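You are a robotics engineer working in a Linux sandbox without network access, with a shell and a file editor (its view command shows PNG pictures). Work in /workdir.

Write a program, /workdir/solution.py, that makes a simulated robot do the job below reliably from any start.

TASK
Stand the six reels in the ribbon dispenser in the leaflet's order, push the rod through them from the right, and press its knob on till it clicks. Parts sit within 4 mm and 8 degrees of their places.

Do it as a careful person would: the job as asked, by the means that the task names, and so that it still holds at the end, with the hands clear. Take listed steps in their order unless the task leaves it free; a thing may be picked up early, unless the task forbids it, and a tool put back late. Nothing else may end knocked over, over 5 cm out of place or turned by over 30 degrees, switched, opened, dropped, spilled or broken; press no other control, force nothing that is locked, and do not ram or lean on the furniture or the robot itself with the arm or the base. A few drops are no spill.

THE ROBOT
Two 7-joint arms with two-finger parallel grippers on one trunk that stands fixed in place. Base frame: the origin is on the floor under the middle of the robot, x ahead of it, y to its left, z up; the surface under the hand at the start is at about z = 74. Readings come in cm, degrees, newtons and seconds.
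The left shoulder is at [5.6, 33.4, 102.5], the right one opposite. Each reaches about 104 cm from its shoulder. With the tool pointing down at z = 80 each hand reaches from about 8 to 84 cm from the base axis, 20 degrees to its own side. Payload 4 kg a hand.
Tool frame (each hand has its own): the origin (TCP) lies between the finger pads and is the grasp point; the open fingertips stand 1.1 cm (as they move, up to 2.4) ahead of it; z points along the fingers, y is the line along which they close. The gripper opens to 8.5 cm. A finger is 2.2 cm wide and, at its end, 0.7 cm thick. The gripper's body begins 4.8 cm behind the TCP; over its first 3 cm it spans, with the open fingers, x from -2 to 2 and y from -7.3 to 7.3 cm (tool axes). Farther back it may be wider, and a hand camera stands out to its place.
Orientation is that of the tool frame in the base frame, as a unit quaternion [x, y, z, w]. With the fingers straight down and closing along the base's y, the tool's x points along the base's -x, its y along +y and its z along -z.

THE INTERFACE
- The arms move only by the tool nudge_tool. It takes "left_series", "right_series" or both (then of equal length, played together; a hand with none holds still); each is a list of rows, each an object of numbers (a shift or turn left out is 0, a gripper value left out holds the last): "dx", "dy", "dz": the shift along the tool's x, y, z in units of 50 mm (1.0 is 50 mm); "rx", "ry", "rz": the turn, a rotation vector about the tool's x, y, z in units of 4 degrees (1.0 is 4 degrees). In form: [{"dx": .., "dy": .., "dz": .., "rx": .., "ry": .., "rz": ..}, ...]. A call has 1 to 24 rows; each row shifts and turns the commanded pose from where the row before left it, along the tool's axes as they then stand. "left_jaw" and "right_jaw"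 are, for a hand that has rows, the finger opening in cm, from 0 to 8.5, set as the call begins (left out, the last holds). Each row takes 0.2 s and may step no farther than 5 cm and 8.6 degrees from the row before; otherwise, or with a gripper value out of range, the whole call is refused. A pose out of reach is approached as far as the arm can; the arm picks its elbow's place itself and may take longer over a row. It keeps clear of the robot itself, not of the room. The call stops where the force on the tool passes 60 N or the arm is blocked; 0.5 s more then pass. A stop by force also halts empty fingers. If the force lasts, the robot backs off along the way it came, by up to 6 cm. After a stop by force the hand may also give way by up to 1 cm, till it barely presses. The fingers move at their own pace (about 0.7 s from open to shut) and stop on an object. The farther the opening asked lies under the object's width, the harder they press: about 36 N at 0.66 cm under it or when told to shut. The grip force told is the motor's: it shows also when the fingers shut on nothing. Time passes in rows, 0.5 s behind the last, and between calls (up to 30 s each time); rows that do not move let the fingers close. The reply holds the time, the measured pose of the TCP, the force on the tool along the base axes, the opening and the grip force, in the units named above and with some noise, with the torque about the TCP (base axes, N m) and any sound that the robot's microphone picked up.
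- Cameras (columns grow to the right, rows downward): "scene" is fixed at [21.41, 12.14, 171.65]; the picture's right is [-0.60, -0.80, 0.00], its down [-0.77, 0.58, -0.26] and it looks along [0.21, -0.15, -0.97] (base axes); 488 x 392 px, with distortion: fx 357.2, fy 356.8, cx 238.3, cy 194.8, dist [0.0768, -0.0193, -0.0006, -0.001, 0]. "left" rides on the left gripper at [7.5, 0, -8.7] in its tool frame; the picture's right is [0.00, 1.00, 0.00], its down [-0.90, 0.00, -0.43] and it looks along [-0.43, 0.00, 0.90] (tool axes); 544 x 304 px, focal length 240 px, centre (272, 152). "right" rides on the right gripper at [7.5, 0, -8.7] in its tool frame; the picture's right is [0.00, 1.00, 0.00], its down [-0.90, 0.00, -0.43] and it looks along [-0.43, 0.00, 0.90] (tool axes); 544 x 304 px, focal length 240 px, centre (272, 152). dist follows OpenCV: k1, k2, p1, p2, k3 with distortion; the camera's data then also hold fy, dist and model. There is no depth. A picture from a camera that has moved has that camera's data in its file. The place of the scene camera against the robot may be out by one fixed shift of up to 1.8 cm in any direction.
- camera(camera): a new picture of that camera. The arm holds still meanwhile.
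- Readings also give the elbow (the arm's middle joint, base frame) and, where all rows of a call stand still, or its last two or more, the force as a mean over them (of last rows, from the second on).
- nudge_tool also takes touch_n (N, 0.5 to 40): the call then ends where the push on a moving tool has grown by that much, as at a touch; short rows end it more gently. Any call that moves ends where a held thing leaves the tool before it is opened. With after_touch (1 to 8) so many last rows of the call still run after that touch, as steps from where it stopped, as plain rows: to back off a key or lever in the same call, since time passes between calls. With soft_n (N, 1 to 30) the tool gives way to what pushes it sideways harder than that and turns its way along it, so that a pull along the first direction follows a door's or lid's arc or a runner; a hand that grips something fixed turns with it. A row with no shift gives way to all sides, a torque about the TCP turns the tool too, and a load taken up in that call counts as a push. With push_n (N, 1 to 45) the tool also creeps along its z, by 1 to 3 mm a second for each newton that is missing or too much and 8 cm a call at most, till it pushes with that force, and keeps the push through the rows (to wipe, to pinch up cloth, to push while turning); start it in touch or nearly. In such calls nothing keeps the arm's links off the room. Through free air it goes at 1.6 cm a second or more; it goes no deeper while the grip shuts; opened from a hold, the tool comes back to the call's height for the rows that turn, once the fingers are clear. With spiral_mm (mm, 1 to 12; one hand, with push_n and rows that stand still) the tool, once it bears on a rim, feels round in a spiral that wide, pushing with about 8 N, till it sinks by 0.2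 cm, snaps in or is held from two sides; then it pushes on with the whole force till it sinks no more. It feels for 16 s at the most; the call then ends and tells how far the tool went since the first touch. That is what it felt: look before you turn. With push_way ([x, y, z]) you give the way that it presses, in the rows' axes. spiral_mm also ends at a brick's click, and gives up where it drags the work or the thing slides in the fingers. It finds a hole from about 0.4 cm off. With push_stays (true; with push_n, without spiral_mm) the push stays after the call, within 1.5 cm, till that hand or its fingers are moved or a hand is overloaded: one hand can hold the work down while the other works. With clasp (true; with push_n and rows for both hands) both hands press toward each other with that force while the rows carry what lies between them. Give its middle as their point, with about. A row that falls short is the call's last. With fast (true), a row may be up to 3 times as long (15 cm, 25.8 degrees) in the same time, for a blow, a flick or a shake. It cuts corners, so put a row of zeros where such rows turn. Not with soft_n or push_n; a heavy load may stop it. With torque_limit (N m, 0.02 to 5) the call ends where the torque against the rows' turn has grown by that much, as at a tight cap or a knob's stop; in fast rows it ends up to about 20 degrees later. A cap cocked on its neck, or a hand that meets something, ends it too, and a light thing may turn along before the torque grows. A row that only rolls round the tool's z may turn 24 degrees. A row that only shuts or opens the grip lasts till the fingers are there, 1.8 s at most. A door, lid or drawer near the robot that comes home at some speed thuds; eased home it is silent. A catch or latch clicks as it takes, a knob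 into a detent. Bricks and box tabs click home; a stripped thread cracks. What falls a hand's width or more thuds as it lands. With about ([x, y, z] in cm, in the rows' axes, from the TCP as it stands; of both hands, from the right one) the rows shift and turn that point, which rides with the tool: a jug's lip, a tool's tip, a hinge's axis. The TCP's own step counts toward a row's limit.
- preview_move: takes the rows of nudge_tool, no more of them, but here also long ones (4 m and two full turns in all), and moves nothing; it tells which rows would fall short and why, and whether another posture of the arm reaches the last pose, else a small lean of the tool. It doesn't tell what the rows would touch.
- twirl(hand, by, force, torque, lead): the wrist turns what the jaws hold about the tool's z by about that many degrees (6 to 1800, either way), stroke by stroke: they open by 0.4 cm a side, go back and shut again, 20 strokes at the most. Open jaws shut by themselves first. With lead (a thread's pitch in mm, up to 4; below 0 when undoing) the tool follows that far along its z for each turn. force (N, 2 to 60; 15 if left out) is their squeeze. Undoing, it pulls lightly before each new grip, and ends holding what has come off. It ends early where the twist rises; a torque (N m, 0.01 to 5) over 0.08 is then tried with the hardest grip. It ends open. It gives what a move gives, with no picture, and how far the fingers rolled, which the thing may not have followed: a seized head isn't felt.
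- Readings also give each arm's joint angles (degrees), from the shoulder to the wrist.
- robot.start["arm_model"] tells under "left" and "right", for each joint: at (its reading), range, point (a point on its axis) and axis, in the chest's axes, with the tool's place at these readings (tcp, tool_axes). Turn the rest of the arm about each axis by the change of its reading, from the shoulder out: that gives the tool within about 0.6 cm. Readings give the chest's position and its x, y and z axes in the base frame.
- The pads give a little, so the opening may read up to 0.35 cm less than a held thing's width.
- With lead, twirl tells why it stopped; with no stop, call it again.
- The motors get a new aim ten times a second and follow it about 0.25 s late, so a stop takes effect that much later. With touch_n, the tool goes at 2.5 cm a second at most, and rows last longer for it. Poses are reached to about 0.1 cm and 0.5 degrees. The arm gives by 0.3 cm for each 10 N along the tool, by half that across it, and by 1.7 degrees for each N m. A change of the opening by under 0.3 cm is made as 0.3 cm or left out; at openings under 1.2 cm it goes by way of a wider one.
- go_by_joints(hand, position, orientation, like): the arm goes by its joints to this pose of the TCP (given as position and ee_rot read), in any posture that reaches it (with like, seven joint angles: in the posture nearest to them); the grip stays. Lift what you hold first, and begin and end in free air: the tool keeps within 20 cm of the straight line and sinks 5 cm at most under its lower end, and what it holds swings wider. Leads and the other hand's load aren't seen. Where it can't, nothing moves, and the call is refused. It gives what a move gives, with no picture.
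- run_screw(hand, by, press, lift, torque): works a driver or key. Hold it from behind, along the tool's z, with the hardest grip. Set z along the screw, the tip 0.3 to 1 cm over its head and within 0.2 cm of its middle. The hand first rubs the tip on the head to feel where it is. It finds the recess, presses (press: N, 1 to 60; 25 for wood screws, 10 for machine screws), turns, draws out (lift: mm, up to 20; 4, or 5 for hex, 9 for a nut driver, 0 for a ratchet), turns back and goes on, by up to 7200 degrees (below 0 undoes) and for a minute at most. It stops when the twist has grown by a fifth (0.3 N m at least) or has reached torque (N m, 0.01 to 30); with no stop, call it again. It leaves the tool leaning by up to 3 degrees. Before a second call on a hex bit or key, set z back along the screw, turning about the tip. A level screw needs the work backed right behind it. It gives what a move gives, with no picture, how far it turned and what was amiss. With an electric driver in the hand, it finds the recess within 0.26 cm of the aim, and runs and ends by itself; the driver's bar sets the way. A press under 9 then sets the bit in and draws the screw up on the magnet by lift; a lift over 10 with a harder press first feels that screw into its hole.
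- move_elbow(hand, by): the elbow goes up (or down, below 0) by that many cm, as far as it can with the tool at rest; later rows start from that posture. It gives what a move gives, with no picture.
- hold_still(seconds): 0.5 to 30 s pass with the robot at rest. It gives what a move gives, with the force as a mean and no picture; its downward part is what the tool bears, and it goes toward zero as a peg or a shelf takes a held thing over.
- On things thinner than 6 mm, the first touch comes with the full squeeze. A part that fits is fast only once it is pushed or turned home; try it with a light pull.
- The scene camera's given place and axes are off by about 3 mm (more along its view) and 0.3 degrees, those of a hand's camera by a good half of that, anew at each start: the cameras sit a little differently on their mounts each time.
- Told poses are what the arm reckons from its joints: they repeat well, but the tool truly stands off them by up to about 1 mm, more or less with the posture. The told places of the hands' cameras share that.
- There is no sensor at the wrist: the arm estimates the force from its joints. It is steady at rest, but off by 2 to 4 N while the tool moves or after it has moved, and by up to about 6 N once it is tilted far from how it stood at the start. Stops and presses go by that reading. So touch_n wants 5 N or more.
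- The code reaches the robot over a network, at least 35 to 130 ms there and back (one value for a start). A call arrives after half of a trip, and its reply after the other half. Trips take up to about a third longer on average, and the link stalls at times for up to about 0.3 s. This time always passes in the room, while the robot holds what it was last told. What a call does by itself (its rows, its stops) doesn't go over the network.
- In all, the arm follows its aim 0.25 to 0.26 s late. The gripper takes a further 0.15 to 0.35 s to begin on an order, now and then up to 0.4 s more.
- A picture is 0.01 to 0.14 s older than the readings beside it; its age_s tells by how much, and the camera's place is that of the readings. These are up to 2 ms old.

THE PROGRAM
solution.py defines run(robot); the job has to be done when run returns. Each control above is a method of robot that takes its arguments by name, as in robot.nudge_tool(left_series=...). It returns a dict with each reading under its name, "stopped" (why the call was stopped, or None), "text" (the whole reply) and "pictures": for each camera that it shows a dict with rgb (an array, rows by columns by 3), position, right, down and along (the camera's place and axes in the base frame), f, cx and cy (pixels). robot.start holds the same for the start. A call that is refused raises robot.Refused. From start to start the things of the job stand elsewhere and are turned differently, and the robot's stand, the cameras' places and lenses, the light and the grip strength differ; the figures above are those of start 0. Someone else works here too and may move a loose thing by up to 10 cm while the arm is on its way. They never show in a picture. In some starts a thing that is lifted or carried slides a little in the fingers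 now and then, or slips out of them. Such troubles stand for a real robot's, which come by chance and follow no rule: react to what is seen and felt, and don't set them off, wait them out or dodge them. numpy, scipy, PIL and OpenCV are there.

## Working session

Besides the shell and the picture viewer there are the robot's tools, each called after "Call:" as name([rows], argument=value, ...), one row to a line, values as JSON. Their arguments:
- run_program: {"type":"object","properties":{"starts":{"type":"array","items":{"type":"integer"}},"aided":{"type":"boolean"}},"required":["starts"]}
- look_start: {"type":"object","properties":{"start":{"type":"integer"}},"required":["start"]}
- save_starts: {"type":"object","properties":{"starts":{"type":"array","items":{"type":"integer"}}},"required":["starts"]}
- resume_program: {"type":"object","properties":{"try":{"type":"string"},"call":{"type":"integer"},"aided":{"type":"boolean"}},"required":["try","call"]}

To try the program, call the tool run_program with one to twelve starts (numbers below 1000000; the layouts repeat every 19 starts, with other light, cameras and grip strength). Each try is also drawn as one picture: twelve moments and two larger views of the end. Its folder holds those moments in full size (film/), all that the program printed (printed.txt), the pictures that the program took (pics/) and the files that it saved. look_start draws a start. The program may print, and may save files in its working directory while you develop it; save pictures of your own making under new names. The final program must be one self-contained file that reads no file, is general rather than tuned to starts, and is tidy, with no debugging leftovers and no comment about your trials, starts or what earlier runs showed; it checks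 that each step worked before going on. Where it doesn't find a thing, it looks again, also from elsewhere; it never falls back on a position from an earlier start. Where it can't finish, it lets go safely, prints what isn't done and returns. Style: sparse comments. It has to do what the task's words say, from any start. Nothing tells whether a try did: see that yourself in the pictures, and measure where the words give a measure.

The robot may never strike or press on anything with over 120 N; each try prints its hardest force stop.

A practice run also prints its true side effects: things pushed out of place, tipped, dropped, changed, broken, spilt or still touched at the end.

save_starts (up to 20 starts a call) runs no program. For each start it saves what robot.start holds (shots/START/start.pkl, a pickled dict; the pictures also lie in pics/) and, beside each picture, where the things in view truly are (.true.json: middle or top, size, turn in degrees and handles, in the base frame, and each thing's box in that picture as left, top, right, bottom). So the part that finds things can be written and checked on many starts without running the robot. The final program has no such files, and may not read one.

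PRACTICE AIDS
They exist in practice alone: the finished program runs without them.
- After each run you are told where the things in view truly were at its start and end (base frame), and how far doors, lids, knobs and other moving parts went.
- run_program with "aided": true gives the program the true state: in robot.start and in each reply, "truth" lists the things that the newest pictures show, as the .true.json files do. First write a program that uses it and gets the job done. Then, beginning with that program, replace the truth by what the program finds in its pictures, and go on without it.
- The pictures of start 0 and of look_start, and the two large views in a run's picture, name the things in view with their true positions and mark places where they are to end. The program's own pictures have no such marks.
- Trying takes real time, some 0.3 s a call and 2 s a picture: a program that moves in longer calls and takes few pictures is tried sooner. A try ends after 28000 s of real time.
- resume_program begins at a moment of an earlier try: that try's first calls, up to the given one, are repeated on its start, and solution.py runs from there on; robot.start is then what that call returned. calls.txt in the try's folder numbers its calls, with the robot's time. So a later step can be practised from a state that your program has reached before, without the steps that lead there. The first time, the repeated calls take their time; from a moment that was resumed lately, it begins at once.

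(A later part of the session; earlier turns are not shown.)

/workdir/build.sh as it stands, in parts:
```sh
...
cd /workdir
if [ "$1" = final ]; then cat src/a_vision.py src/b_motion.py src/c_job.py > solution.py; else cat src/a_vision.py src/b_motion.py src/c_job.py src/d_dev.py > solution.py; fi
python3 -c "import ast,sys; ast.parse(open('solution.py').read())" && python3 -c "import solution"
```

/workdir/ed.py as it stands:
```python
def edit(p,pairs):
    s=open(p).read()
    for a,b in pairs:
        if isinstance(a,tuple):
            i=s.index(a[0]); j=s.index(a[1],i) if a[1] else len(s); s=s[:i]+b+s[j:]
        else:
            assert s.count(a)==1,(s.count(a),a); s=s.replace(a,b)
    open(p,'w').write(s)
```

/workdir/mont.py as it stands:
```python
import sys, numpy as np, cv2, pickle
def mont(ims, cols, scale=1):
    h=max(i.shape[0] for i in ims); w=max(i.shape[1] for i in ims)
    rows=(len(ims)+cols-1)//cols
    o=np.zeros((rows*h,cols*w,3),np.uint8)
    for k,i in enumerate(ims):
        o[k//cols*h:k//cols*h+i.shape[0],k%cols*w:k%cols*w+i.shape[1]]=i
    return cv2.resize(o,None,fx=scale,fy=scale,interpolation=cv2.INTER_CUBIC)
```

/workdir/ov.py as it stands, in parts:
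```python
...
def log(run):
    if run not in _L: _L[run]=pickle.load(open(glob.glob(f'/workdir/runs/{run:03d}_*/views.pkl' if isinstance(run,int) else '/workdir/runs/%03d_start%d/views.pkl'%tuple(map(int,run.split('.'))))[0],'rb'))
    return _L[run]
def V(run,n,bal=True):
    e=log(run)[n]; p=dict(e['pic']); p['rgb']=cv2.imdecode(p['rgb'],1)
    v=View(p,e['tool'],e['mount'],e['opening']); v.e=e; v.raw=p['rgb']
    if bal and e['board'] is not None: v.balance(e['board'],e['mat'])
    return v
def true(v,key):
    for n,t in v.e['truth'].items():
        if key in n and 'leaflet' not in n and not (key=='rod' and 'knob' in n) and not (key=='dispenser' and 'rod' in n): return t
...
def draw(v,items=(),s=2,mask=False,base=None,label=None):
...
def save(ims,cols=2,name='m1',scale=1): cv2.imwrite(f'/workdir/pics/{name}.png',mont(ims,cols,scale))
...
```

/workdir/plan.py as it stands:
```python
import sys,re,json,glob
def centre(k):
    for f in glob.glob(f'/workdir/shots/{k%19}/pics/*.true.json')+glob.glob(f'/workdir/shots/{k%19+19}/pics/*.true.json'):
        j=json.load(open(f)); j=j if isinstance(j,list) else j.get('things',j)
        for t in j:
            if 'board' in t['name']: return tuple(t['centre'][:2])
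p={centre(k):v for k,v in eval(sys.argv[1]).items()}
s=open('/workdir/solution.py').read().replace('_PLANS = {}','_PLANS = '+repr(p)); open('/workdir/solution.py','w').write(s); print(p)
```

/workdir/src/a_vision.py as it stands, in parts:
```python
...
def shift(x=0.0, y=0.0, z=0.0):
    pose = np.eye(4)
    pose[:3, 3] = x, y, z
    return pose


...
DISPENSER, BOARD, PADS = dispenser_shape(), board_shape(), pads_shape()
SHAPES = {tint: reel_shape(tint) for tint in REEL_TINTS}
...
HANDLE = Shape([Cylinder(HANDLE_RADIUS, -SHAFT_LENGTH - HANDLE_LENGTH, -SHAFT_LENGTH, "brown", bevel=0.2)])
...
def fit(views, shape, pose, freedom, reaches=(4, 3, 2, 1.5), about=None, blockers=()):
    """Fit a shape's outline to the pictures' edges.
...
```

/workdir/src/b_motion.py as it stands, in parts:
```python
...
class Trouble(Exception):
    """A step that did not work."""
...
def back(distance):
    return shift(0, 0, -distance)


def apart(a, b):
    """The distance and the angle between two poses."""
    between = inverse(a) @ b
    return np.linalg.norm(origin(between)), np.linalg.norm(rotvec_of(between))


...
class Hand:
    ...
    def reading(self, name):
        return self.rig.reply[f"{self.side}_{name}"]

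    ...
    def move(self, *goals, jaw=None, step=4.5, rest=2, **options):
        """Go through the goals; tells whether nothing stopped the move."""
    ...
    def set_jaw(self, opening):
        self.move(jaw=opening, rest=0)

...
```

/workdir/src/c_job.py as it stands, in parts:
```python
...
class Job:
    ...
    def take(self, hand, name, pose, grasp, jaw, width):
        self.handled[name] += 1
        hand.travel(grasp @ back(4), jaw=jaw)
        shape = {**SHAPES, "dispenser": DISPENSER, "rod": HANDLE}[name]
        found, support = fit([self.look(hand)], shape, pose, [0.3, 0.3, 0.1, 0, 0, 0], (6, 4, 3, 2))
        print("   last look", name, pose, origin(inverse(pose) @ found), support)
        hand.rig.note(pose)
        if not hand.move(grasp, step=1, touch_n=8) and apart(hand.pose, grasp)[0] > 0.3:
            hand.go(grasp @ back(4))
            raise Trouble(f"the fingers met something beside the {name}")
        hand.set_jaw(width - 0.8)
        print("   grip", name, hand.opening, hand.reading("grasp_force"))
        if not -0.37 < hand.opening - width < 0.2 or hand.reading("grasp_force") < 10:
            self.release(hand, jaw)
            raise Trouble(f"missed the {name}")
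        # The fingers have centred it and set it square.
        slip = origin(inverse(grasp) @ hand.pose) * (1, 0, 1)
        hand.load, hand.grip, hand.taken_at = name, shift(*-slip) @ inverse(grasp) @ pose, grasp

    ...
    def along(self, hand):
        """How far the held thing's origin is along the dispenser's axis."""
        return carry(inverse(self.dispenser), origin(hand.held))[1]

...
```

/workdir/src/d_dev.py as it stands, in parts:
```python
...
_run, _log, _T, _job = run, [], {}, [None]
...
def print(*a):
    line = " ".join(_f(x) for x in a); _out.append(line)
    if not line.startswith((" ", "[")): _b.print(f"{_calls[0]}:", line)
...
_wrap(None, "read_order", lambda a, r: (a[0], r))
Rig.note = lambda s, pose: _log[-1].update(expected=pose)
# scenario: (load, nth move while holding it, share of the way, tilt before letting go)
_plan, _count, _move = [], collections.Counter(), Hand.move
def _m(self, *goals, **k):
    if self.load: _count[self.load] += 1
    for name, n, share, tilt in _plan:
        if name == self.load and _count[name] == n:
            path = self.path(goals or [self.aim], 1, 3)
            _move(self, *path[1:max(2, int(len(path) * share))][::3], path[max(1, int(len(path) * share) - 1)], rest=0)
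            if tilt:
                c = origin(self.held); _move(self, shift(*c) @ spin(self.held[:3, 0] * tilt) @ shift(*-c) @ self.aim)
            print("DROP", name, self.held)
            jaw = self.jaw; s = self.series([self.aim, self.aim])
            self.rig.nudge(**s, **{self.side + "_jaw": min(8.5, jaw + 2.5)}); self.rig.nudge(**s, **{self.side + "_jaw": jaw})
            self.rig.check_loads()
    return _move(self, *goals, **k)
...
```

Call:
run_program(starts=[0,4,2], aided=true)

```text
start 0: the program ran to its end; ended at 189 s after 140 calls; force stops 0; side effects: none; picture: runs/024_start0/film.png
truly, at the start (base frame, cm): ribbon dispenser middle [55.4, -5.5, 77.3], turned -90.0 degrees; white tulle reel middle [37.1, -28.8, 77.3], turned 0.0 degrees; teal tulle reel middle [37.1, 16.0, 77.3], turned 0.0 degrees; yellow satin reel middle [37.1, -34.0, 77.3], turned 0.0 degrees; pink lace reel middle [37.1, 5.6, 77.3], turned 0.0 degrees; brown velvet reel middle [37.1, -23.6, 77.3], turned 0.0 degrees; purple satin reel middle [37.1, 10.8, 77.3], turned 0.0 degrees; dispenser rod middle [44.9, -13.4, 76.6], turned -180.0 degrees; rod knob middle [44.8, 11.0, 76.2], turned 160.0 degrees; reel project board middle [46.4, -9.0, 75.3], turned -90.0 degrees; dispenser leaflet middle [80.2, -8.1, 87.3], turned -92.0 degrees
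truly, at the end (base frame, cm): ribbon dispenser middle [55.4, -5.5, 77.3], turned -90.0 degrees; teal tulle reel middle [37.1, 16.0, 77.3], turned 0.0 degrees; yellow satin reel middle [37.1, -34.0, 77.3], turned 0.0 degrees; pink lace reel middle [37.1, 5.6, 77.3], turned 0.0 degrees; brown velvet reel middle [37.1, -23.6, 77.3], turned 0.0 degrees; purple satin reel middle [37.1, 10.8, 77.3], turned 0.0 degrees; dispenser rod middle [44.9, -13.4, 76.6], turned -180.0 degrees; rod knob middle [44.8, 11.0, 76.2], turned 160.0 degrees
20: DROP white [ 43.99 -16.7   86.2 ] yaw -0.7 rise 0.0
22: Setback: the white has slipped out of the right hand.
50: Setback: can't find the white.
78: Setback: can't find the white.
106: Setback: can't find the white.
134: Setback: can't find the white.
139: Not done: the reel for slot 1, the reel for slot 2, the reel for slot 3, the reel for slot 4, the reel for slot 5, the reel for slot 6, the rod, the knob.
BAD knob-rod 24.4 cpu 20 views 61 END NOT DONE

start 4: the program ran to its end; ended at 508 s after 295 calls; force stops 0; side effects: none; picture: runs/024_start4/film.png
truly, at the start (base frame, cm): ribbon dispenser middle [48.4, -22.6, 77.3], turned -90.0 degrees; white tulle reel middle [28.2, -35.4, 77.3], turned -2.0 degrees; teal tulle reel middle [30.1, 9.4, 77.3], turned -2.0 degrees; yellow satin reel middle [28.0, -40.6, 77.3], turned -2.0 degrees; pink lace reel middle [29.7, -1.0, 77.3], turned -2.0 degrees; brown velvet reel middle [28.5, -30.2, 77.3], turned -2.0 degrees; purple satin reel middle [29.9, 4.2, 77.3], turned -2.0 degrees; dispenser rod middle [36.7, -20.3, 76.6], turned 178.0 degrees; rod knob middle [37.6, 4.1, 76.2], turned 157.0 degrees; dispenser leaflet middle [67.4, -25.7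, 87.3], turned -89.0 degrees; reel project board middle [38.4, -16.0, 75.3], turned -92.0 degrees
truly, at the end (base frame, cm): ribbon dispenser middle [48.2, -21.9, 77.3], turned -90.0 degrees; white tulle reel middle [48.1, -13.5, 78.5], turned 180.0 degrees; teal tulle reel middle [48.3, -16.9, 78.5], turned 0.0 degrees; yellow satin reel middle [48.0, -20.3, 78.4], turned 180.0 degrees; pink lace reel middle [48.2, -23.7, 78.5], turned 0.0 degrees; brown velvet reel middle [48.2, -27.1, 78.5], turned 0.0 degrees; purple satin reel middle [48.3, -30.5, 78.4], turned 0.0 degrees; dispenser rod middle [48.2, -23.2, 78.4], turned 180.0 degrees; rod knob middle [48.2, -9.1, 78.4], turned 180.0 degrees
34: DROP teal [30.16  9.42 84.23] yaw -3.4 rise -0.0
36: Setback: the teal has slipped out of the right hand.
78: DROP pink [34.73 -7.02 86.2 ] yaw -3.3 rise 60.1
80: Setback: the pink has slipped out of the right hand.
154: DROP rod [ 42.87 -21.21  82.76] yaw -1.6 rise -0.2
156: Setback: the rod has slipped out of the right hand.
251: DROP knob [43.97 -1.54 84.  ] yaw -2.9 rise 54.6
253: Setback: the knob has slipped out of the left hand.
294: Done.
GOOD knob-rod 14.1 cpu 21 views 79 END snapped

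start 2: the program ran to its end; ended at 438 s after 246 calls; force stops 0; side effects: none; picture: runs/024_start2/film.png
truly, at the start (base frame, cm): ribbon dispenser middle [49.3, -11.3, 77.3], turned 90.0 degrees; white tulle reel middle [34.3, -32.0, 77.3], turned -1.0 degrees; teal tulle reel middle [35.2, 12.8, 77.3], turned -1.0 degrees; yellow satin reel middle [34.3, -37.2, 77.3], turned -1.0 degrees; pink lace reel middle [35.0, 2.4, 77.3], turned -1.0 degrees; brown velvet reel middle [34.4, -26.8, 77.3], turned -1.0 degrees; purple satin reel middle [35.1, 7.6, 77.3], turned -1.0 degrees; dispenser rod middle [42.4, -16.7, 76.6], turned 179.0 degrees; rod knob middle [42.8, 7.7, 76.2], turned 159.0 degrees; dispenser leaflet middle [72.8, -13.1, 87.3], turned -90.0 degrees; reel project board middle [44.1, -12.4, 75.3], turned -91.0 degrees
truly, at the end (base frame, cm): ribbon dispenser middle [50.6, -10.1, 77.3], turned -91.0 degrees; white tulle reel middle [50.8, -1.6, 78.4], turned -1.0 degrees; teal tulle reel middle [50.8, -4.9, 78.4], turned -1.0 degrees; yellow satin reel middle [50.5, -8.3, 78.5], turned -1.0 degrees; pink lace reel middle [50.6, -11.8, 78.5], turned -1.0 degrees; brown velvet reel middle [50.6, -15.2, 78.5], turned -1.0 degrees; purple satin reel middle [50.5, -18.5, 78.5], turned 178.0 degrees; dispenser rod middle [50.5, -11.2, 78.4], turned 179.0 degrees; rod knob middle [50.7, 2.8, 78.4], turned 179.0 degrees
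19: DROP dispenser [ 48.16 -11.18  83.01] yaw -111.8 rise -0.3
21: Setback: the dispenser has slipped out of the right hand.
124: DROP purple [ 48.36 -15.11  86.14] yaw -1.3 rise 0.2
126: Setback: the purple has slipped out of the right hand.
204: DROP rod [50.77  1.9  78.41] yaw -0.9 rise -0.1
245: Done.
GOOD knob-rod 14.0 cpu 26 views 64 END snapped
```

```bash
cd /workdir && python3 - <<'E'
from ov import *
for n in (7,8,9,10,14,15,16): print(n,true(V('24.0',n),'white'))
E
grep -A14 "DROP" runs/024_start4/log.txt | grep -v "follow_\|find_disp\|put_back\|straighten\|search_d" | grep -i "drop\|teal\|pink\|rod \[\|spot.*rod\|spot.*knob\|turn" | cut -c1-170 | head -40;  grep -A12 "DROP rod" runs/024_start2/log.txt | cut -c1-150; python3 ov.py 24.0 8 9 14 15 16 17
```

```text
7 {'name': 'white tulle reel', 'centre': [37.1, -28.8, 77.3], 'size': [5.4, 5.4, 2.0], 'yaw': 0.0, 'tilt': 90, 'foot_top_z': [74.5, 80.1]}
8 {'name': 'white tulle reel', 'centre': [37.1, -28.8, 77.3], 'size': [5.4, 5.4, 2.0], 'yaw': 0.0, 'tilt': 90, 'foot_top_z': [74.5, 80.1]}
9 {'name': 'white tulle reel', 'centre': [7.4, -18.0, 7.2], 'size': [5.4, 5.4, 2.0], 'yaw': -172.0, 'tilt': 90, 'foot_top_z': [3.5, 11.0]}
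10 {'name': 'white tulle reel', 'centre': [7.4, -18.0, 7.2], 'size': [5.4, 5.4, 2.0], 'yaw': -172.0, 'tilt': 90, 'foot_top_z': [3.5, 11.0]}
14 {'name': 'white tulle reel', 'centre': [7.4, -18.0, 7.2], 'size': [5.4, 5.4, 2.0], 'yaw': -172.0, 'tilt': 90, 'foot_top_z': [3.5, 11.0]}
15 {'name': 'white tulle reel', 'centre': [7.4, -18.0, 7.2], 'size': [5.4, 5.4, 2.0], 'yaw': -172.0, 'tilt': 90, 'foot_top_z': [3.5, 11.0]}
16 {'name': 'white tulle reel', 'centre': [7.4, -18.0, 7.2], 'size': [5.4, 5.4, 2.0], 'yaw': -172.0, 'tilt': 90, 'foot_top_z': [3.5, 11.0]}
DROP teal [30.16  9.42 84.23] yaw -3.4 rise -0.0
Setback: the teal has slipped out of the right hand.
   spot v13 pink [29.61 -0.79 77.21] yaw 0.0 rise -0.0 TRUE [29.7, -1.0, 77.3] -2.0 90
   spot v13 teal [30.1   9.78 77.21] yaw -2.7 rise 0.0 TRUE [30.2, 9.7, 77.3] 175.0 90
   spot v13 knob [37.63  4.47 75.61] yaw 43.4 rise 90.0 TRUE [37.6, 4.1, 76.2] 157.0 93
   spot v13 rod [37.25 -6.47 75.91] yaw -2.4 rise 0.3 TRUE [36.7, -20.3, 76.6] 178.0 90
DROP pink [34.73 -7.02 86.2 ] yaw -3.3 rise 60.1
Setback: the pink has slipped out of the right hand.
   spot v25 pink [24.84 -8.97 77.21] yaw -92.3 rise -0.0 TRUE [23.0, -8.5, 75.5] 40.0 11
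   spot v25 teal None TRUE [48.5, -17.6, 78.5] 0.0 90
   spot v25 knob [37.66  4.45 75.61] yaw 72.7 rise 90.0 TRUE [37.6, 4.1, 76.2] 157.0 93
   spot v25 rod [37.44 -6.38 76.17] yaw -2.9 rise -0.2 TRUE [36.7, -20.3, 76.6] 177.0 90
DROP rod [ 42.87 -21.21  82.76] yaw -1.6 rise -0.2
   spot v46 pink None TRUE [48.4, -24.4, 78.5] 0.0 90
   spot v46 teal None TRUE [48.4, -17.6, 78.5] 0.0 90
   spot v46 knob [37.65  4.56 75.61] yaw 49.5 rise 90.0 TRUE [37.6, 4.1, 76.2] 157.0 93
   spot v46 rod [ 42.47 -20.15  76.46] yaw -1.4 rise 0.0 TRUE [42.4, -35.8, 75.0] 179.0 90
DROP knob [43.97 -1.54 84.  ] yaw -2.9 rise 54.6
   spot v71 knob [43.41 -0.63 75.51] yaw 15.3 rise -0.0 TRUE [43.4, -0.6, 75.6] -175.0 93
   spot v72 knob [43.42 -0.68 75.61] yaw 33.2 rise 90.0 TRUE [43.4, -0.6, 75.6] -175.0 93
DROP rod [50.77  1.9  78.41] yaw -0.9 rise -0.1
   follow_dispenser (v56) ([50.9  -9.99 78.45] yaw -1.2 rise -0.0, 0.68) TRUE [50.5, -10.0, 77.3] -91.0 0
   fed 11.90 11.87
[209] press_knob
[209] take_knob
   spot v57 knob [42.82  7.98 75.65] yaw -20.4 rise 90.0 TRUE [42.8, 7.7, 76.2] 159.0 93
   knob [42.8   7.72 76.27] yaw -3.2 rise -3.6 0.89 1.09 -0.01
[215] take left knob
   last look knob [42.8   7.72 76.27] yaw -3.2 rise -3.6 [-0.01  0.01  0.  ] 0.93
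   grip knob 1.96 35.10
   knob in hand [0.01 0.08 0.06] 0.94
   knob in hand [0.01 0.06 0.04] 0.92
   tip [-0.11 12.71  0.  ] 0.91
```

View /workdir/pics/m1.png

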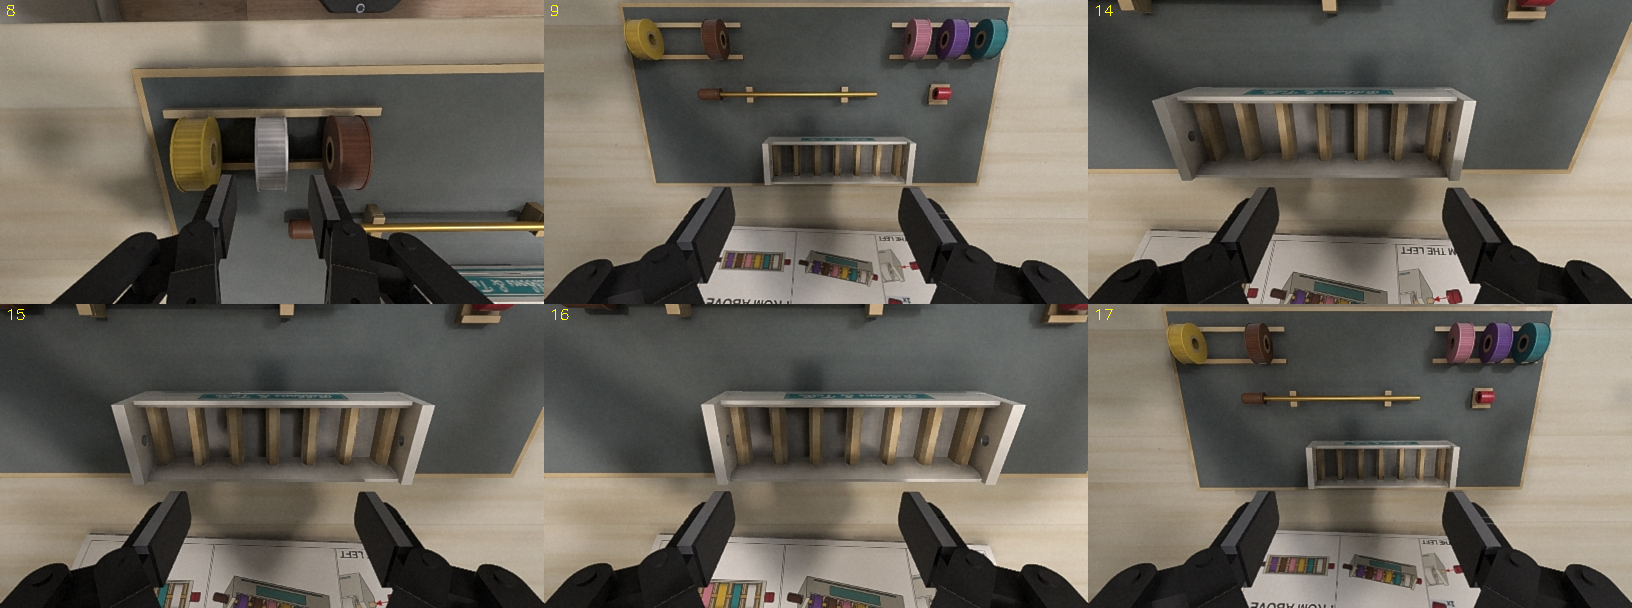

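```bash
cd /workdir && grep -h "   grip" runs/024_*/log.txt | awk '{print $2,$3,$4}' | sort | tr '\n' ';'; echo; cat > t19.py <<'E'
from ov import *
import re
rng=np.random.default_rng(0)
for d in sorted(sum((glob.glob(f'runs/{int(a):03d}_*') for a in sys.argv[1:]),[])):
    run='%d.%s'%(int(d[5:8]),d.split('start')[1])
    names=[l.split()[2] for l in open(d+'/log.txt') if l.startswith('   last look')]
    ns=[n for n,e in enumerate(log(run)) if 'expected' in e]
    for name,n in zip(names,ns):
        v=V(run,n); pose=v.e['expected']; shape={**SHAPES,'dispenser':DISPENSER,'rod':HANDLE}[name]
        def chk(p):
            f,s=fit([v],shape,p,[.3,.3,.1,0,0,0],(6,4,3,2)); return s,apart(f,p)[0]
        s,m=chk(pose); bad=[]
        for k in range(40):
            a=rng.uniform(0,6.3); r=rng.uniform(1,8); s2,m2=chk(shift(r*np.cos(a),r*np.sin(a))@pose)
            if m2<.6: bad.append(s2)
        print(run,name,round(s,2),round(m,2),'| displaced',np.sort(bad)[-3:])
E
python3 t19.py 24
```

```text
brown 2.00 39.80;brown 2.01 22.00;dispenser 6.80 39.20;dispenser 6.84 39.40;knob 1.95 22.00;knob 1.96 35.10;knob 2.01 22.10;pink 2.00 39.80;pink 2.01 21.50;pink 2.01 24.40;pink 5.45 21.70;purple 2.00 31.90;purple 2.00 39.40;purple 2.01 22.50;rod 1.75 21.20;rod 1.76 29.20;rod 1.82 19.90;teal 2.00 40.20;teal 2.01 24.80;teal 2.05 24.90;white 2.00 27.70;white 2.00 40.10;white 2.01 21.50;yellow 2.00 39.70;yellow 2.01 21.90;
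24.0 white 0.62 0.03 | displaced [0.09 0.11 0.12]
24.2 dispenser 0.0 0.05 | displaced [0.41 0.49 0.51]
24.2 dispenser 0.0 0.11 | displaced [0.35 0.42 0.49]
24.2 white 0.65 0.07 | displaced [0.12 0.15 0.17]
24.2 teal 0.71 0.04 | displaced [0.19 0.2  0.43]
24.2 yellow 0.53 0.05 | displaced [0.13 0.13 0.23]
24.2 pink 0.7 0.07 | displaced [0.15 0.22 0.37]
24.2 brown 0.6 0.18 | displaced [0.13 0.14 0.19]
24.2 purple 0.82 0.02 | displaced [0.14 0.24 0.34]
24.2 purple 0.29 0.15 | displaced [0.08 0.09 0.12]
24.2 rod 0.68 0.11 | displaced [0.18 0.26 0.37]
24.2 knob 0.93 0.01 | displaced [0.06 0.09 0.26]
24.4 white 0.66 0.03 | displaced [0.09 0.15 0.2 ]
24.4 teal 0.71 0.03 | displaced [0.11 0.17 0.21]
24.4 teal 0.81 0.03 | displaced [0.15 0.16 0.29]
24.4 yellow 0.52 0.04 | displaced [0.15 0.23 0.28]
24.4 pink 0.56 0.05 | displaced [0.26 0.28 0.29]
24.4 pink 0.28 0.29 | displaced [0.3  0.32 0.4 ]
24.4 pink 0.39 0.05 | displaced [0.09 0.13 0.24]
24.4 brown 0.58 0.35 | displaced [0.17 0.17 0.21]
24.4 purple 0.75 0.02 | displaced [0.13 0.32 0.39]
24.4 rod 0.79 0.26 | displaced [0.21 0.26 0.3 ]
24.4 rod 0.79 0.2 | displaced [0.21 0.25 0.26]
24.4 knob 0.97 0.01 | displaced [0.05 0.07 0.07]
24.4 knob 0.92 0.01 | displaced [0.07 0.08 0.25]
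```

```bash
cd /workdir && python3 - <<'E'
from ov import *
ims=[]
for n,e in enumerate(log('24.2')):
    if 'expected' in e and len(ims)<2:
        v=V('24.2',n); ims.append(draw(v,[(DISPENSER,e['expected'])],s=1.3))
k=0
for n,e in enumerate(log('24.4')):
    if 'expected' in e:
        k+=1
        if k in (6,7): v=V('24.4',n); ims.append(draw(v,[(SHAPES['pink'],e['expected'])],s=1.3))
save(ims,2)
E
```

```text
(no output)
```

View /workdir/pics/m1.png

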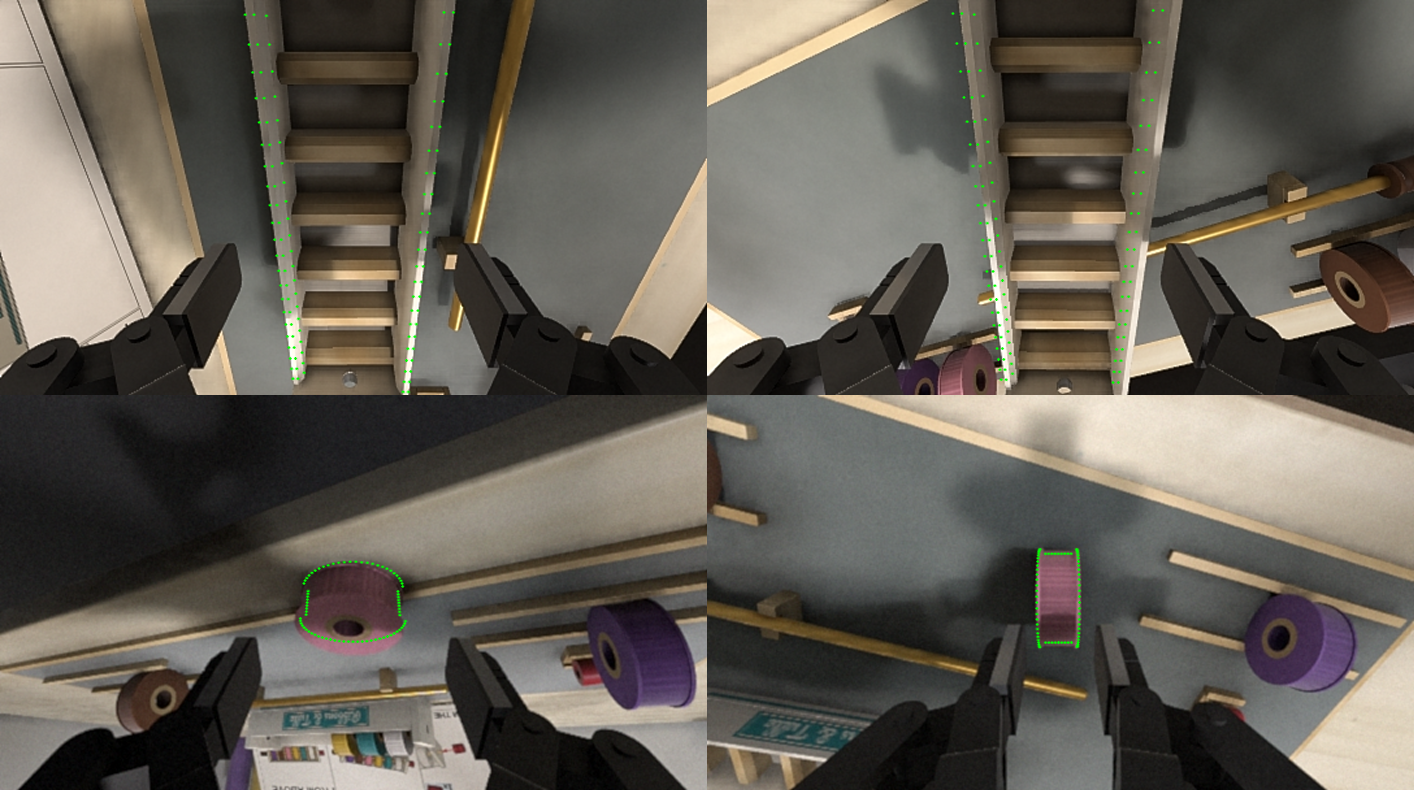

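```bash
cd /workdir && python3 - <<'E'
from ed import edit
edit('src/c_job.py',[
(('        shape = {**SHAPES, "dispenser"','        if not hand.move(grasp, step=1'),''),
('hand.reading("grasp_force") < 10','hand.reading("grasp_force") < 12'),
])
edit('src/d_dev.py',[
('Rig.note = lambda s, pose: _log[-1].update(expected=pose)\n',''),
('''            if tilt:
''','''            if tilt == "lose":
                print("DROP", name, self.held); self.load = None; self.set_jaw(3.5); _move(self, self.aim @ back(4)); raise Trouble("emulated loss")
            if isinstance(tilt, tuple): _move(self, shift(*tilt) @ self.aim)
            elif tilt:
'''),
('''        if name == self.load and _count[name] == n:
''','''        if name == self.load and (_count[name] == n or isinstance(n, float) and (name, n) not in _count and _job[0].rod_in and _job[0].along(self) > n):
            _count[name, n] = 1
'''),
])
E
./build.sh && python3 plan.py '{11:[("white",2,1,(0,-3.4,-1)),("yellow",3,.5,0),("brown",1,.3,80),("rod",-5.0,.3,"lose"),("knob",1,.3,(-7,-6,-6))], 12:[("teal",1,.3,90),("rod",11.0,1,"lose"),("knob",1,.5,90)], 6:[("dispenser",1,.2,0),("purple",1,.6,0),("rod",-11.0,.1,"lose"),("knob",1,.5,-90)]}'
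```

```text
{(37.5, -16.1): [('white', 2, 1, (0, -3.4, -1)), ('yellow', 3, 0.5, 0), ('brown', 1, 0.3, 80), ('rod', -5.0, 0.3, 'lose'), ('knob', 1, 0.3, (-7, -6, -6))], (48.0, -12.9): [('teal', 1, 0.3, 90), ('rod', 11.0, 1, 'lose'), ('knob', 1, 0.5, 90)], (49.0, -4.1): [('dispenser', 1, 0.2, 0), ('purple', 1, 0.6, 0), ('rod', -11.0, 0.1, 'lose'), ('knob', 1, 0.5, -90)]}
```

Call:
run_program(starts=[11,12,6], aided=true)

```text
start 11: the program ran to its end; ended at 388 s after 233 calls; force stops 0; side effects: none; picture: runs/025_start11/film.png
truly, at the start (base frame, cm): ribbon dispenser middle [46.5, -12.5, 77.3], turned -89.0 degrees; white tulle reel middle [28.3, -36.0, 77.3], turned 1.0 degrees; teal tulle reel middle [27.9, 8.8, 77.3], turned 1.0 degrees; yellow satin reel middle [28.4, -41.2, 77.3], turned 1.0 degrees; pink lace reel middle [28.0, -1.6, 77.3], turned 1.0 degrees; brown velvet reel middle [28.3, -30.8, 77.3], turned 1.0 degrees; purple satin reel middle [27.9, 3.6, 77.3], turned 1.0 degrees; dispenser rod middle [36.0, -20.5, 76.6], turned -179.0 degrees; rod knob middle [35.6, 3.9, 76.2], turned 160.0 degrees; reel project board middle [37.5, -16.1, 75.3], turned -89.0 degrees; dispenser leaflet middle [66.9, -16.3, 87.3], turned -98.0 degrees
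truly, at the end (base frame, cm): ribbon dispenser middle [46.5, -12.5, 77.3], turned -89.0 degrees; white tulle reel middle [46.2, -4.0, 78.5], turned -179.0 degrees; teal tulle reel middle [46.3, -7.4, 78.5], turned -179.0 degrees; yellow satin reel middle [46.4, -10.8, 78.4], turned -179.0 degrees; pink lace reel middle [46.6, -14.1, 78.5], turned 1.0 degrees; brown velvet reel middle [27.4, -6.9, 75.9], turned 87.0 degrees; purple satin reel middle [27.9, 3.6, 77.3], turned 1.0 degrees; dispenser rod middle [36.0, -20.5, 76.6], turned -179.0 degrees; rod knob middle [35.6, 3.9, 76.2], turned 160.0 degrees
22: DROP white [46.39 -7.4  83.37] yaw 0.5 rise 0.1
24: Setback: the white has slipped out of the right hand.
64: Setback: can't get a good look at the white.
96: Setback: can't get a good look at the white.
139: DROP yellow [ 46.6  -10.67  82.76] yaw 0.2 rise -0.2
141: Setback: the yellow has slipped out of the right hand.
169: DROP brown [ 28.2  -30.49  85.15] yaw -35.9 rise 77.4
171: Setback: the brown has slipped out of the right hand.
184: Setback: missed the brown.
197: Setback: the brown has slipped out of the right hand.
210: Setback: the brown has slipped out of the right hand.
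227: Setback: missed the brown.
232: Not done: the reel for slot 5, the reel for slot 6, the rod, the knob.
BAD knob-rod 24.41 cpu 27 views 75 END NOT DONE

start 12: the program ran to its end; ended at 170 s after 99 calls; force stops 0; side effects: none; picture: runs/025_start12/film.png
truly, at the start (base frame, cm): ribbon dispenser middle [57.1, -9.7, 77.3], turned -91.0 degrees; white tulle reel middle [38.1, -32.5, 77.3], turned -1.0 degrees; teal tulle reel middle [39.3, 12.3, 77.3], turned -1.0 degrees; yellow satin reel middle [38.0, -37.7, 77.3], turned -1.0 degrees; pink lace reel middle [39.0, 1.9, 77.3], turned -1.0 degrees; brown velvet reel middle [38.3, -27.3, 77.3], turned -1.0 degrees; purple satin reel middle [39.1, 7.1, 77.3], turned -1.0 degrees; dispenser rod middle [46.3, -17.3, 76.6], turned 179.0 degrees; rod knob middle [46.8, 7.1, 76.2], turned 158.0 degrees; reel project board middle [48.0, -12.9, 75.3], turned -91.0 degrees; dispenser leaflet middle [81.0, -7.4, 87.3], turned -107.0 degrees
truly, at the end (base frame, cm): ribbon dispenser middle [57.1, -9.7, 77.3], turned -91.0 degrees; white tulle reel middle [57.4, -1.2, 78.5], turned -1.0 degrees; teal tulle reel middle [39.5, 16.2, 76.0], turned 90.0 degrees; yellow satin reel middle [38.0, -37.7, 77.3], turned -1.0 degrees; pink lace reel middle [39.0, 1.9, 77.3], turned -1.0 degrees; brown velvet reel middle [38.3, -27.3, 77.3], turned -1.0 degrees; purple satin reel middle [39.1, 7.1, 77.3], turned -1.0 degrees; dispenser rod middle [46.3, -17.3, 76.6], turned 179.0 degrees; rod knob middle [46.8, 7.1, 76.2], turned 158.0 degrees
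33: DROP teal [39.38 12.09 86.33] yaw -50.3 rise 89.3
35: Setback: the teal has slipped out of the right hand.
48: Setback: the right hand can't reach [36. 17. 80.].
61: Setback: the right hand can't reach [36. 17. 80.].
77: Setback: missed the teal.
93: Setback: missed the teal.
98: Not done: the reel for slot 2, the reel for slot 3, the reel for slot 4, the reel for slot 5, the reel for slot 6, the rod, the knob.
BAD knob-rod 24.41 cpu 15 views 27 END NOT DONE

start 6: the program ran to its end; ended at 343 s after 204 calls; force stops 0; side effects: none; picture: runs/025_start6/film.png
truly, at the start (base frame, cm): ribbon dispenser middle [56.2, -6.8, 77.3], turned 78.0 degrees; white tulle reel middle [39.8, -24.0, 77.3], turned 0.0 degrees; teal tulle reel middle [39.4, 20.8, 77.3], turned 0.0 degrees; yellow satin reel middle [39.8, -29.2, 77.3], turned 0.0 degrees; pink lace reel middle [39.5, 10.4, 77.3], turned 0.0 degrees; brown velvet reel middle [39.7, -18.8, 77.3], turned 0.0 degrees; purple satin reel middle [39.4, 15.6, 77.3], turned 0.0 degrees; dispenser rod middle [47.4, -8.5, 76.6], turned -180.0 degrees; rod knob middle [47.2, 15.9, 76.2], turned 160.0 degrees; reel project board middle [49.0, -4.1, 75.3], turned -90.0 degrees; dispenser leaflet middle [81.3, -3.6, 87.3], turned -78.0 degrees
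truly, at the end (base frame, cm): ribbon dispenser middle [55.7, -6.9, 77.3], turned -91.0 degrees; white tulle reel middle [55.8, 1.6, 78.5], turned 1.0 degrees; teal tulle reel middle [55.9, -1.8, 78.5], turned 0.0 degrees; pink lace reel middle [55.8, -8.6, 78.4], turned 0.0 degrees; brown velvet reel middle [55.8, -11.9, 78.5], turned -1.0 degrees; dispenser rod middle [47.4, -8.5, 76.6], turned -180.0 degrees; rod knob middle [47.2, 15.9, 76.2], turned 160.0 degrees
18: DROP dispenser [53.01 -6.84 82.93] yaw -177.4 rise 0.2
20: Setback: the dispenser has slipped out of the right hand.
112: DROP purple [47.19  0.59 86.17] yaw 0.2 rise 0.2
114: Setback: the purple has slipped out of the right hand.
126: Setback: the purple has slipped out of the right hand.
150: Setback: can't get a good look at the purple.
174: Setback: can't get a good look at the purple.
198: Setback: can't get a good look at the purple.
203: Not done: the reel for slot 6, the rod, the knob.
BAD knob-rod 24.4 cpu 20 views 62 END NOT DONE
```

```bash
cd /workdir && F='follow_|find_disp|put_back|straighten|search_d'; echo == 11; sed -n '/DROP white/,/DROP yellow/p' runs/025_start11/log.txt | grep -vE "$F" | grep -E "white|Setb" | cut -c1-130 | head -24;  sed -n '/DROP brown/,$p' runs/025_start11/log.txt | grep -vE "$F" | grep -E "brown|!" | cut -c1-130| head -22; echo == 12;  sed -n '/DROP teal/,$p' runs/025_start12/log.txt | grep -vE "$F" | grep -E "teal|!" | cut -c1-190 | head -24; echo == 6;  sed -n '/DROP purple/,$p' runs/025_start6/log.txt | grep -vE "$F" | grep -E "purple|!" | cut -c1-130 | head -14
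```

```text
== 11
DROP white [46.39 -7.4  83.37] yaw 0.5 rise 0.1
Setback: the white has slipped out of the right hand.
   spot v9 white [ 56.81 -27.45  76.59] yaw 75.5 rise -0.0 TRUE [46.5, -7.3, 78.5] 1.0 90
   spot v11 white None TRUE [46.5, -7.3, 78.5] 1.0 90
[32] search right white
   spot v12 white None TRUE [46.5, -7.3, 78.5] 1.0 90
   spot v13 white None TRUE [46.5, -7.3, 78.5] 1.0 90
   spot v14 white [ 56.48 -33.82  76.59] yaw -36.7 rise -0.0 TRUE [46.5, -7.3, 78.5] 1.0 90
   spot v15 white None TRUE [46.5, -7.3, 78.5] 1.0 90
[40] search right white
   spot v16 white None TRUE [46.5, -7.3, 78.5] 1.0 90
   spot v17 white None TRUE [46.5, -7.3, 78.5] 1.0 90
   spot v18 white [ 55.93 -33.8   76.59] yaw -37.1 rise -0.0 TRUE [46.5, -7.3, 78.5] 1.0 90
   spot v19 white None TRUE [46.5, -7.3, 78.5] 1.0 90
[48] search right white
   spot v20 white None TRUE [46.5, -7.3, 78.5] 1.0 90
   spot v21 white None TRUE [46.5, -7.3, 78.5] 1.0 90
   spot v22 white [ 56.69 -34.08  76.59] yaw -36.6 rise 0.0 TRUE [46.5, -7.3, 78.5] 1.0 90
   spot v23 white None TRUE [46.5, -7.3, 78.5] 1.0 90
[56] search right white
   spot v24 white None TRUE [46.5, -7.3, 78.5] 1.0 90
   spot v25 white None TRUE [46.5, -7.3, 78.5] 1.0 90
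   spot v26 white [ 56.38 -33.98  76.59] yaw -38.2 rise -0.0 TRUE [46.5, -7.3, 78.5] 1.0 90
   spot v27 white None TRUE [46.5, -7.3, 78.5] 1.0 90
DROP brown [ 28.2  -30.49  85.15] yaw -35.9 rise 77.4
Setback: the brown has slipped out of the right hand.
   spot v61 brown [ 28.69 -27.78  75.49] yaw -117.0 rise 90.0 TRUE [28.9, -27.5, 76.1] 72.0 169
   spot v63 brown [ 29.11 -27.61  75.49] yaw -70.5 rise 90.0 TRUE [28.9, -27.5, 76.1] 72.0 169
[179] turn_over right brown
[179] take right brown
   grip brown 5.64 29.20
Setback: missed the brown.
   spot v64 brown [ 28.91 -27.7   75.49] yaw 90.5 rise 90.0 TRUE [29.2, -27.4, 76.1] 72.0 168
   spot v66 brown [ 29.48 -27.47  75.49] yaw -125.5 rise 90.0 TRUE [29.2, -27.4, 76.1] 72.0 168
[192] turn_over right brown
[192] take right brown
   grip brown 5.43 32.20
      !197 ['stopped in row 4 (right hand): the held thing left the tool; the commanded pose is now the measured one']
Setback: the brown has slipped out of the right hand.
   spot v67 brown [ 28.67 -28.35  75.49] yaw -121.5 rise 90.0 TRUE [28.9, -28.1, 76.1] 67.0 169
   spot v69 brown [ 29.12 -28.08  75.49] yaw -90.1 rise 90.0 TRUE [28.9, -28.1, 76.1] 67.0 169
[206] turn_over right brown
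[206] take right brown
   grip brown 5.59 27.90
      !210 ['heard: thud', 'stopped in row 20 (right hand): the held thing left the tool; the commanded pose is now the measured o
Setback: the brown has slipped out of the right hand.
== 12
DROP teal [39.38 12.09 86.33] yaw -50.3 rise 89.3
Setback: the teal has slipped out of the right hand.
   spot v11 teal [39.71 14.86 77.22] yaw 11.2 rise -0.0 TRUE [39.5, 16.2, 76.0] 90.0 161
   spot v13 teal [39.74 16.12 75.52] yaw 143.6 rise 90.0 TRUE [39.5, 16.2, 76.0] 90.0 161
   spot v14 teal [39.73 16.13 75.52] yaw 117.7 rise 90.0 TRUE [39.5, 16.2, 76.0] 90.0 161
[45] turn_over right teal
[45] take right teal
      !46 ["right hand out of reach, approached as far as the arm can: row 5 (row 5: the arm would meet the robot's body; short by 0.7 cm and 7.0 degrees)"]
      !47 ["right hand out of reach, approached as far as the arm can: row 1 (row 1: the arm would meet the robot's body; short by 1.1 cm and 2.0 degrees)"]
      !48 ["right hand out of reach, approached as far as the arm can: row 1 (row 1: the arm would meet the robot's body; short by 2.7 cm and 5.0 degrees)"]
   spot v15 teal [39.84 14.82 77.22] yaw 12.1 rise -0.0 TRUE [39.5, 16.2, 76.0] 90.0 161
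   spot v17 teal [39.73 16.16 75.52] yaw 82.9 rise 90.0 TRUE [39.5, 16.2, 76.0] 90.0 161
   spot v18 teal [39.77 16.08 75.52] yaw 21.5 rise 90.0 TRUE [39.5, 16.2, 76.0] 90.0 161
[58] turn_over right teal
[58] take right teal
      !59 ['right hand out of reach, approached as far as the arm can: row 2 (row 2: the arm would meet the other arm; short by 0.4 cm and 4.0 degrees)']
      !60 ["right hand out of reach, approached as far as the arm can: row 5 (row 5: the arm would meet the robot's body; short by 0.7 cm and 3.0 degrees)"]
      !61 ["right hand out of reach, approached as far as the arm can: row 1 (row 1: the arm would meet the robot's body; short by 1.0 cm and 4.0 degrees)"]
   spot v19 teal [39.77 14.84 77.22] yaw 10.7 rise -0.0 TRUE [39.5, 16.2, 76.0] 90.0 161
   spot v21 teal [39.75 16.14 75.52] yaw 27.6 rise 90.0 TRUE [39.5, 16.2, 76.0] 90.0 161
   spot v22 teal [39.74 16.13 75.52] yaw 118.9 rise 90.0 TRUE [39.5, 16.2, 76.0] 90.0 161
[71] turn_over right teal
[71] take right teal
      !72 ["right hand out of reach, approached as far as the arm can: row 7 (row 7: the arm would meet the robot's body; short by 0.3 cm and 3.0 degrees)"]
== 6
DROP purple [47.19  0.59 86.17] yaw 0.2 rise 0.2
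Setback: the purple has slipped out of the right hand.
   spot v26 purple [48.46 -3.56 75.55] yaw -69.1 rise 90.0 TRUE [48.6, -3.5, 77.3] -84.0 51
   spot v28 purple [48.48 -3.5  77.25] yaw -88.9 rise -0.0 TRUE [48.6, -3.5, 77.3] -84.0 51
[122] take right purple
   grip purple 1.64 19.30
      !126 ['stopped in row 2 (right hand): the held thing left the tool; the commanded pose is now the measured one']
Setback: the purple has slipped out of the right hand.
   spot v29 purple [49.57 -3.42 75.55] yaw -103.6 rise 90.0 TRUE [49.5, -3.3, 76.9] -79.0 33
   spot v31 purple None TRUE [49.5, -3.3, 76.9] -79.0 33
[134] search right purple
   spot v32 purple [49.62 -3.43 75.55] yaw -107.7 rise 90.0 TRUE [49.5, -3.3, 76.9] -79.0 33
   spot v33 purple None TRUE [49.5, -3.3, 76.9] -79.0 33
[138] search right purple
```

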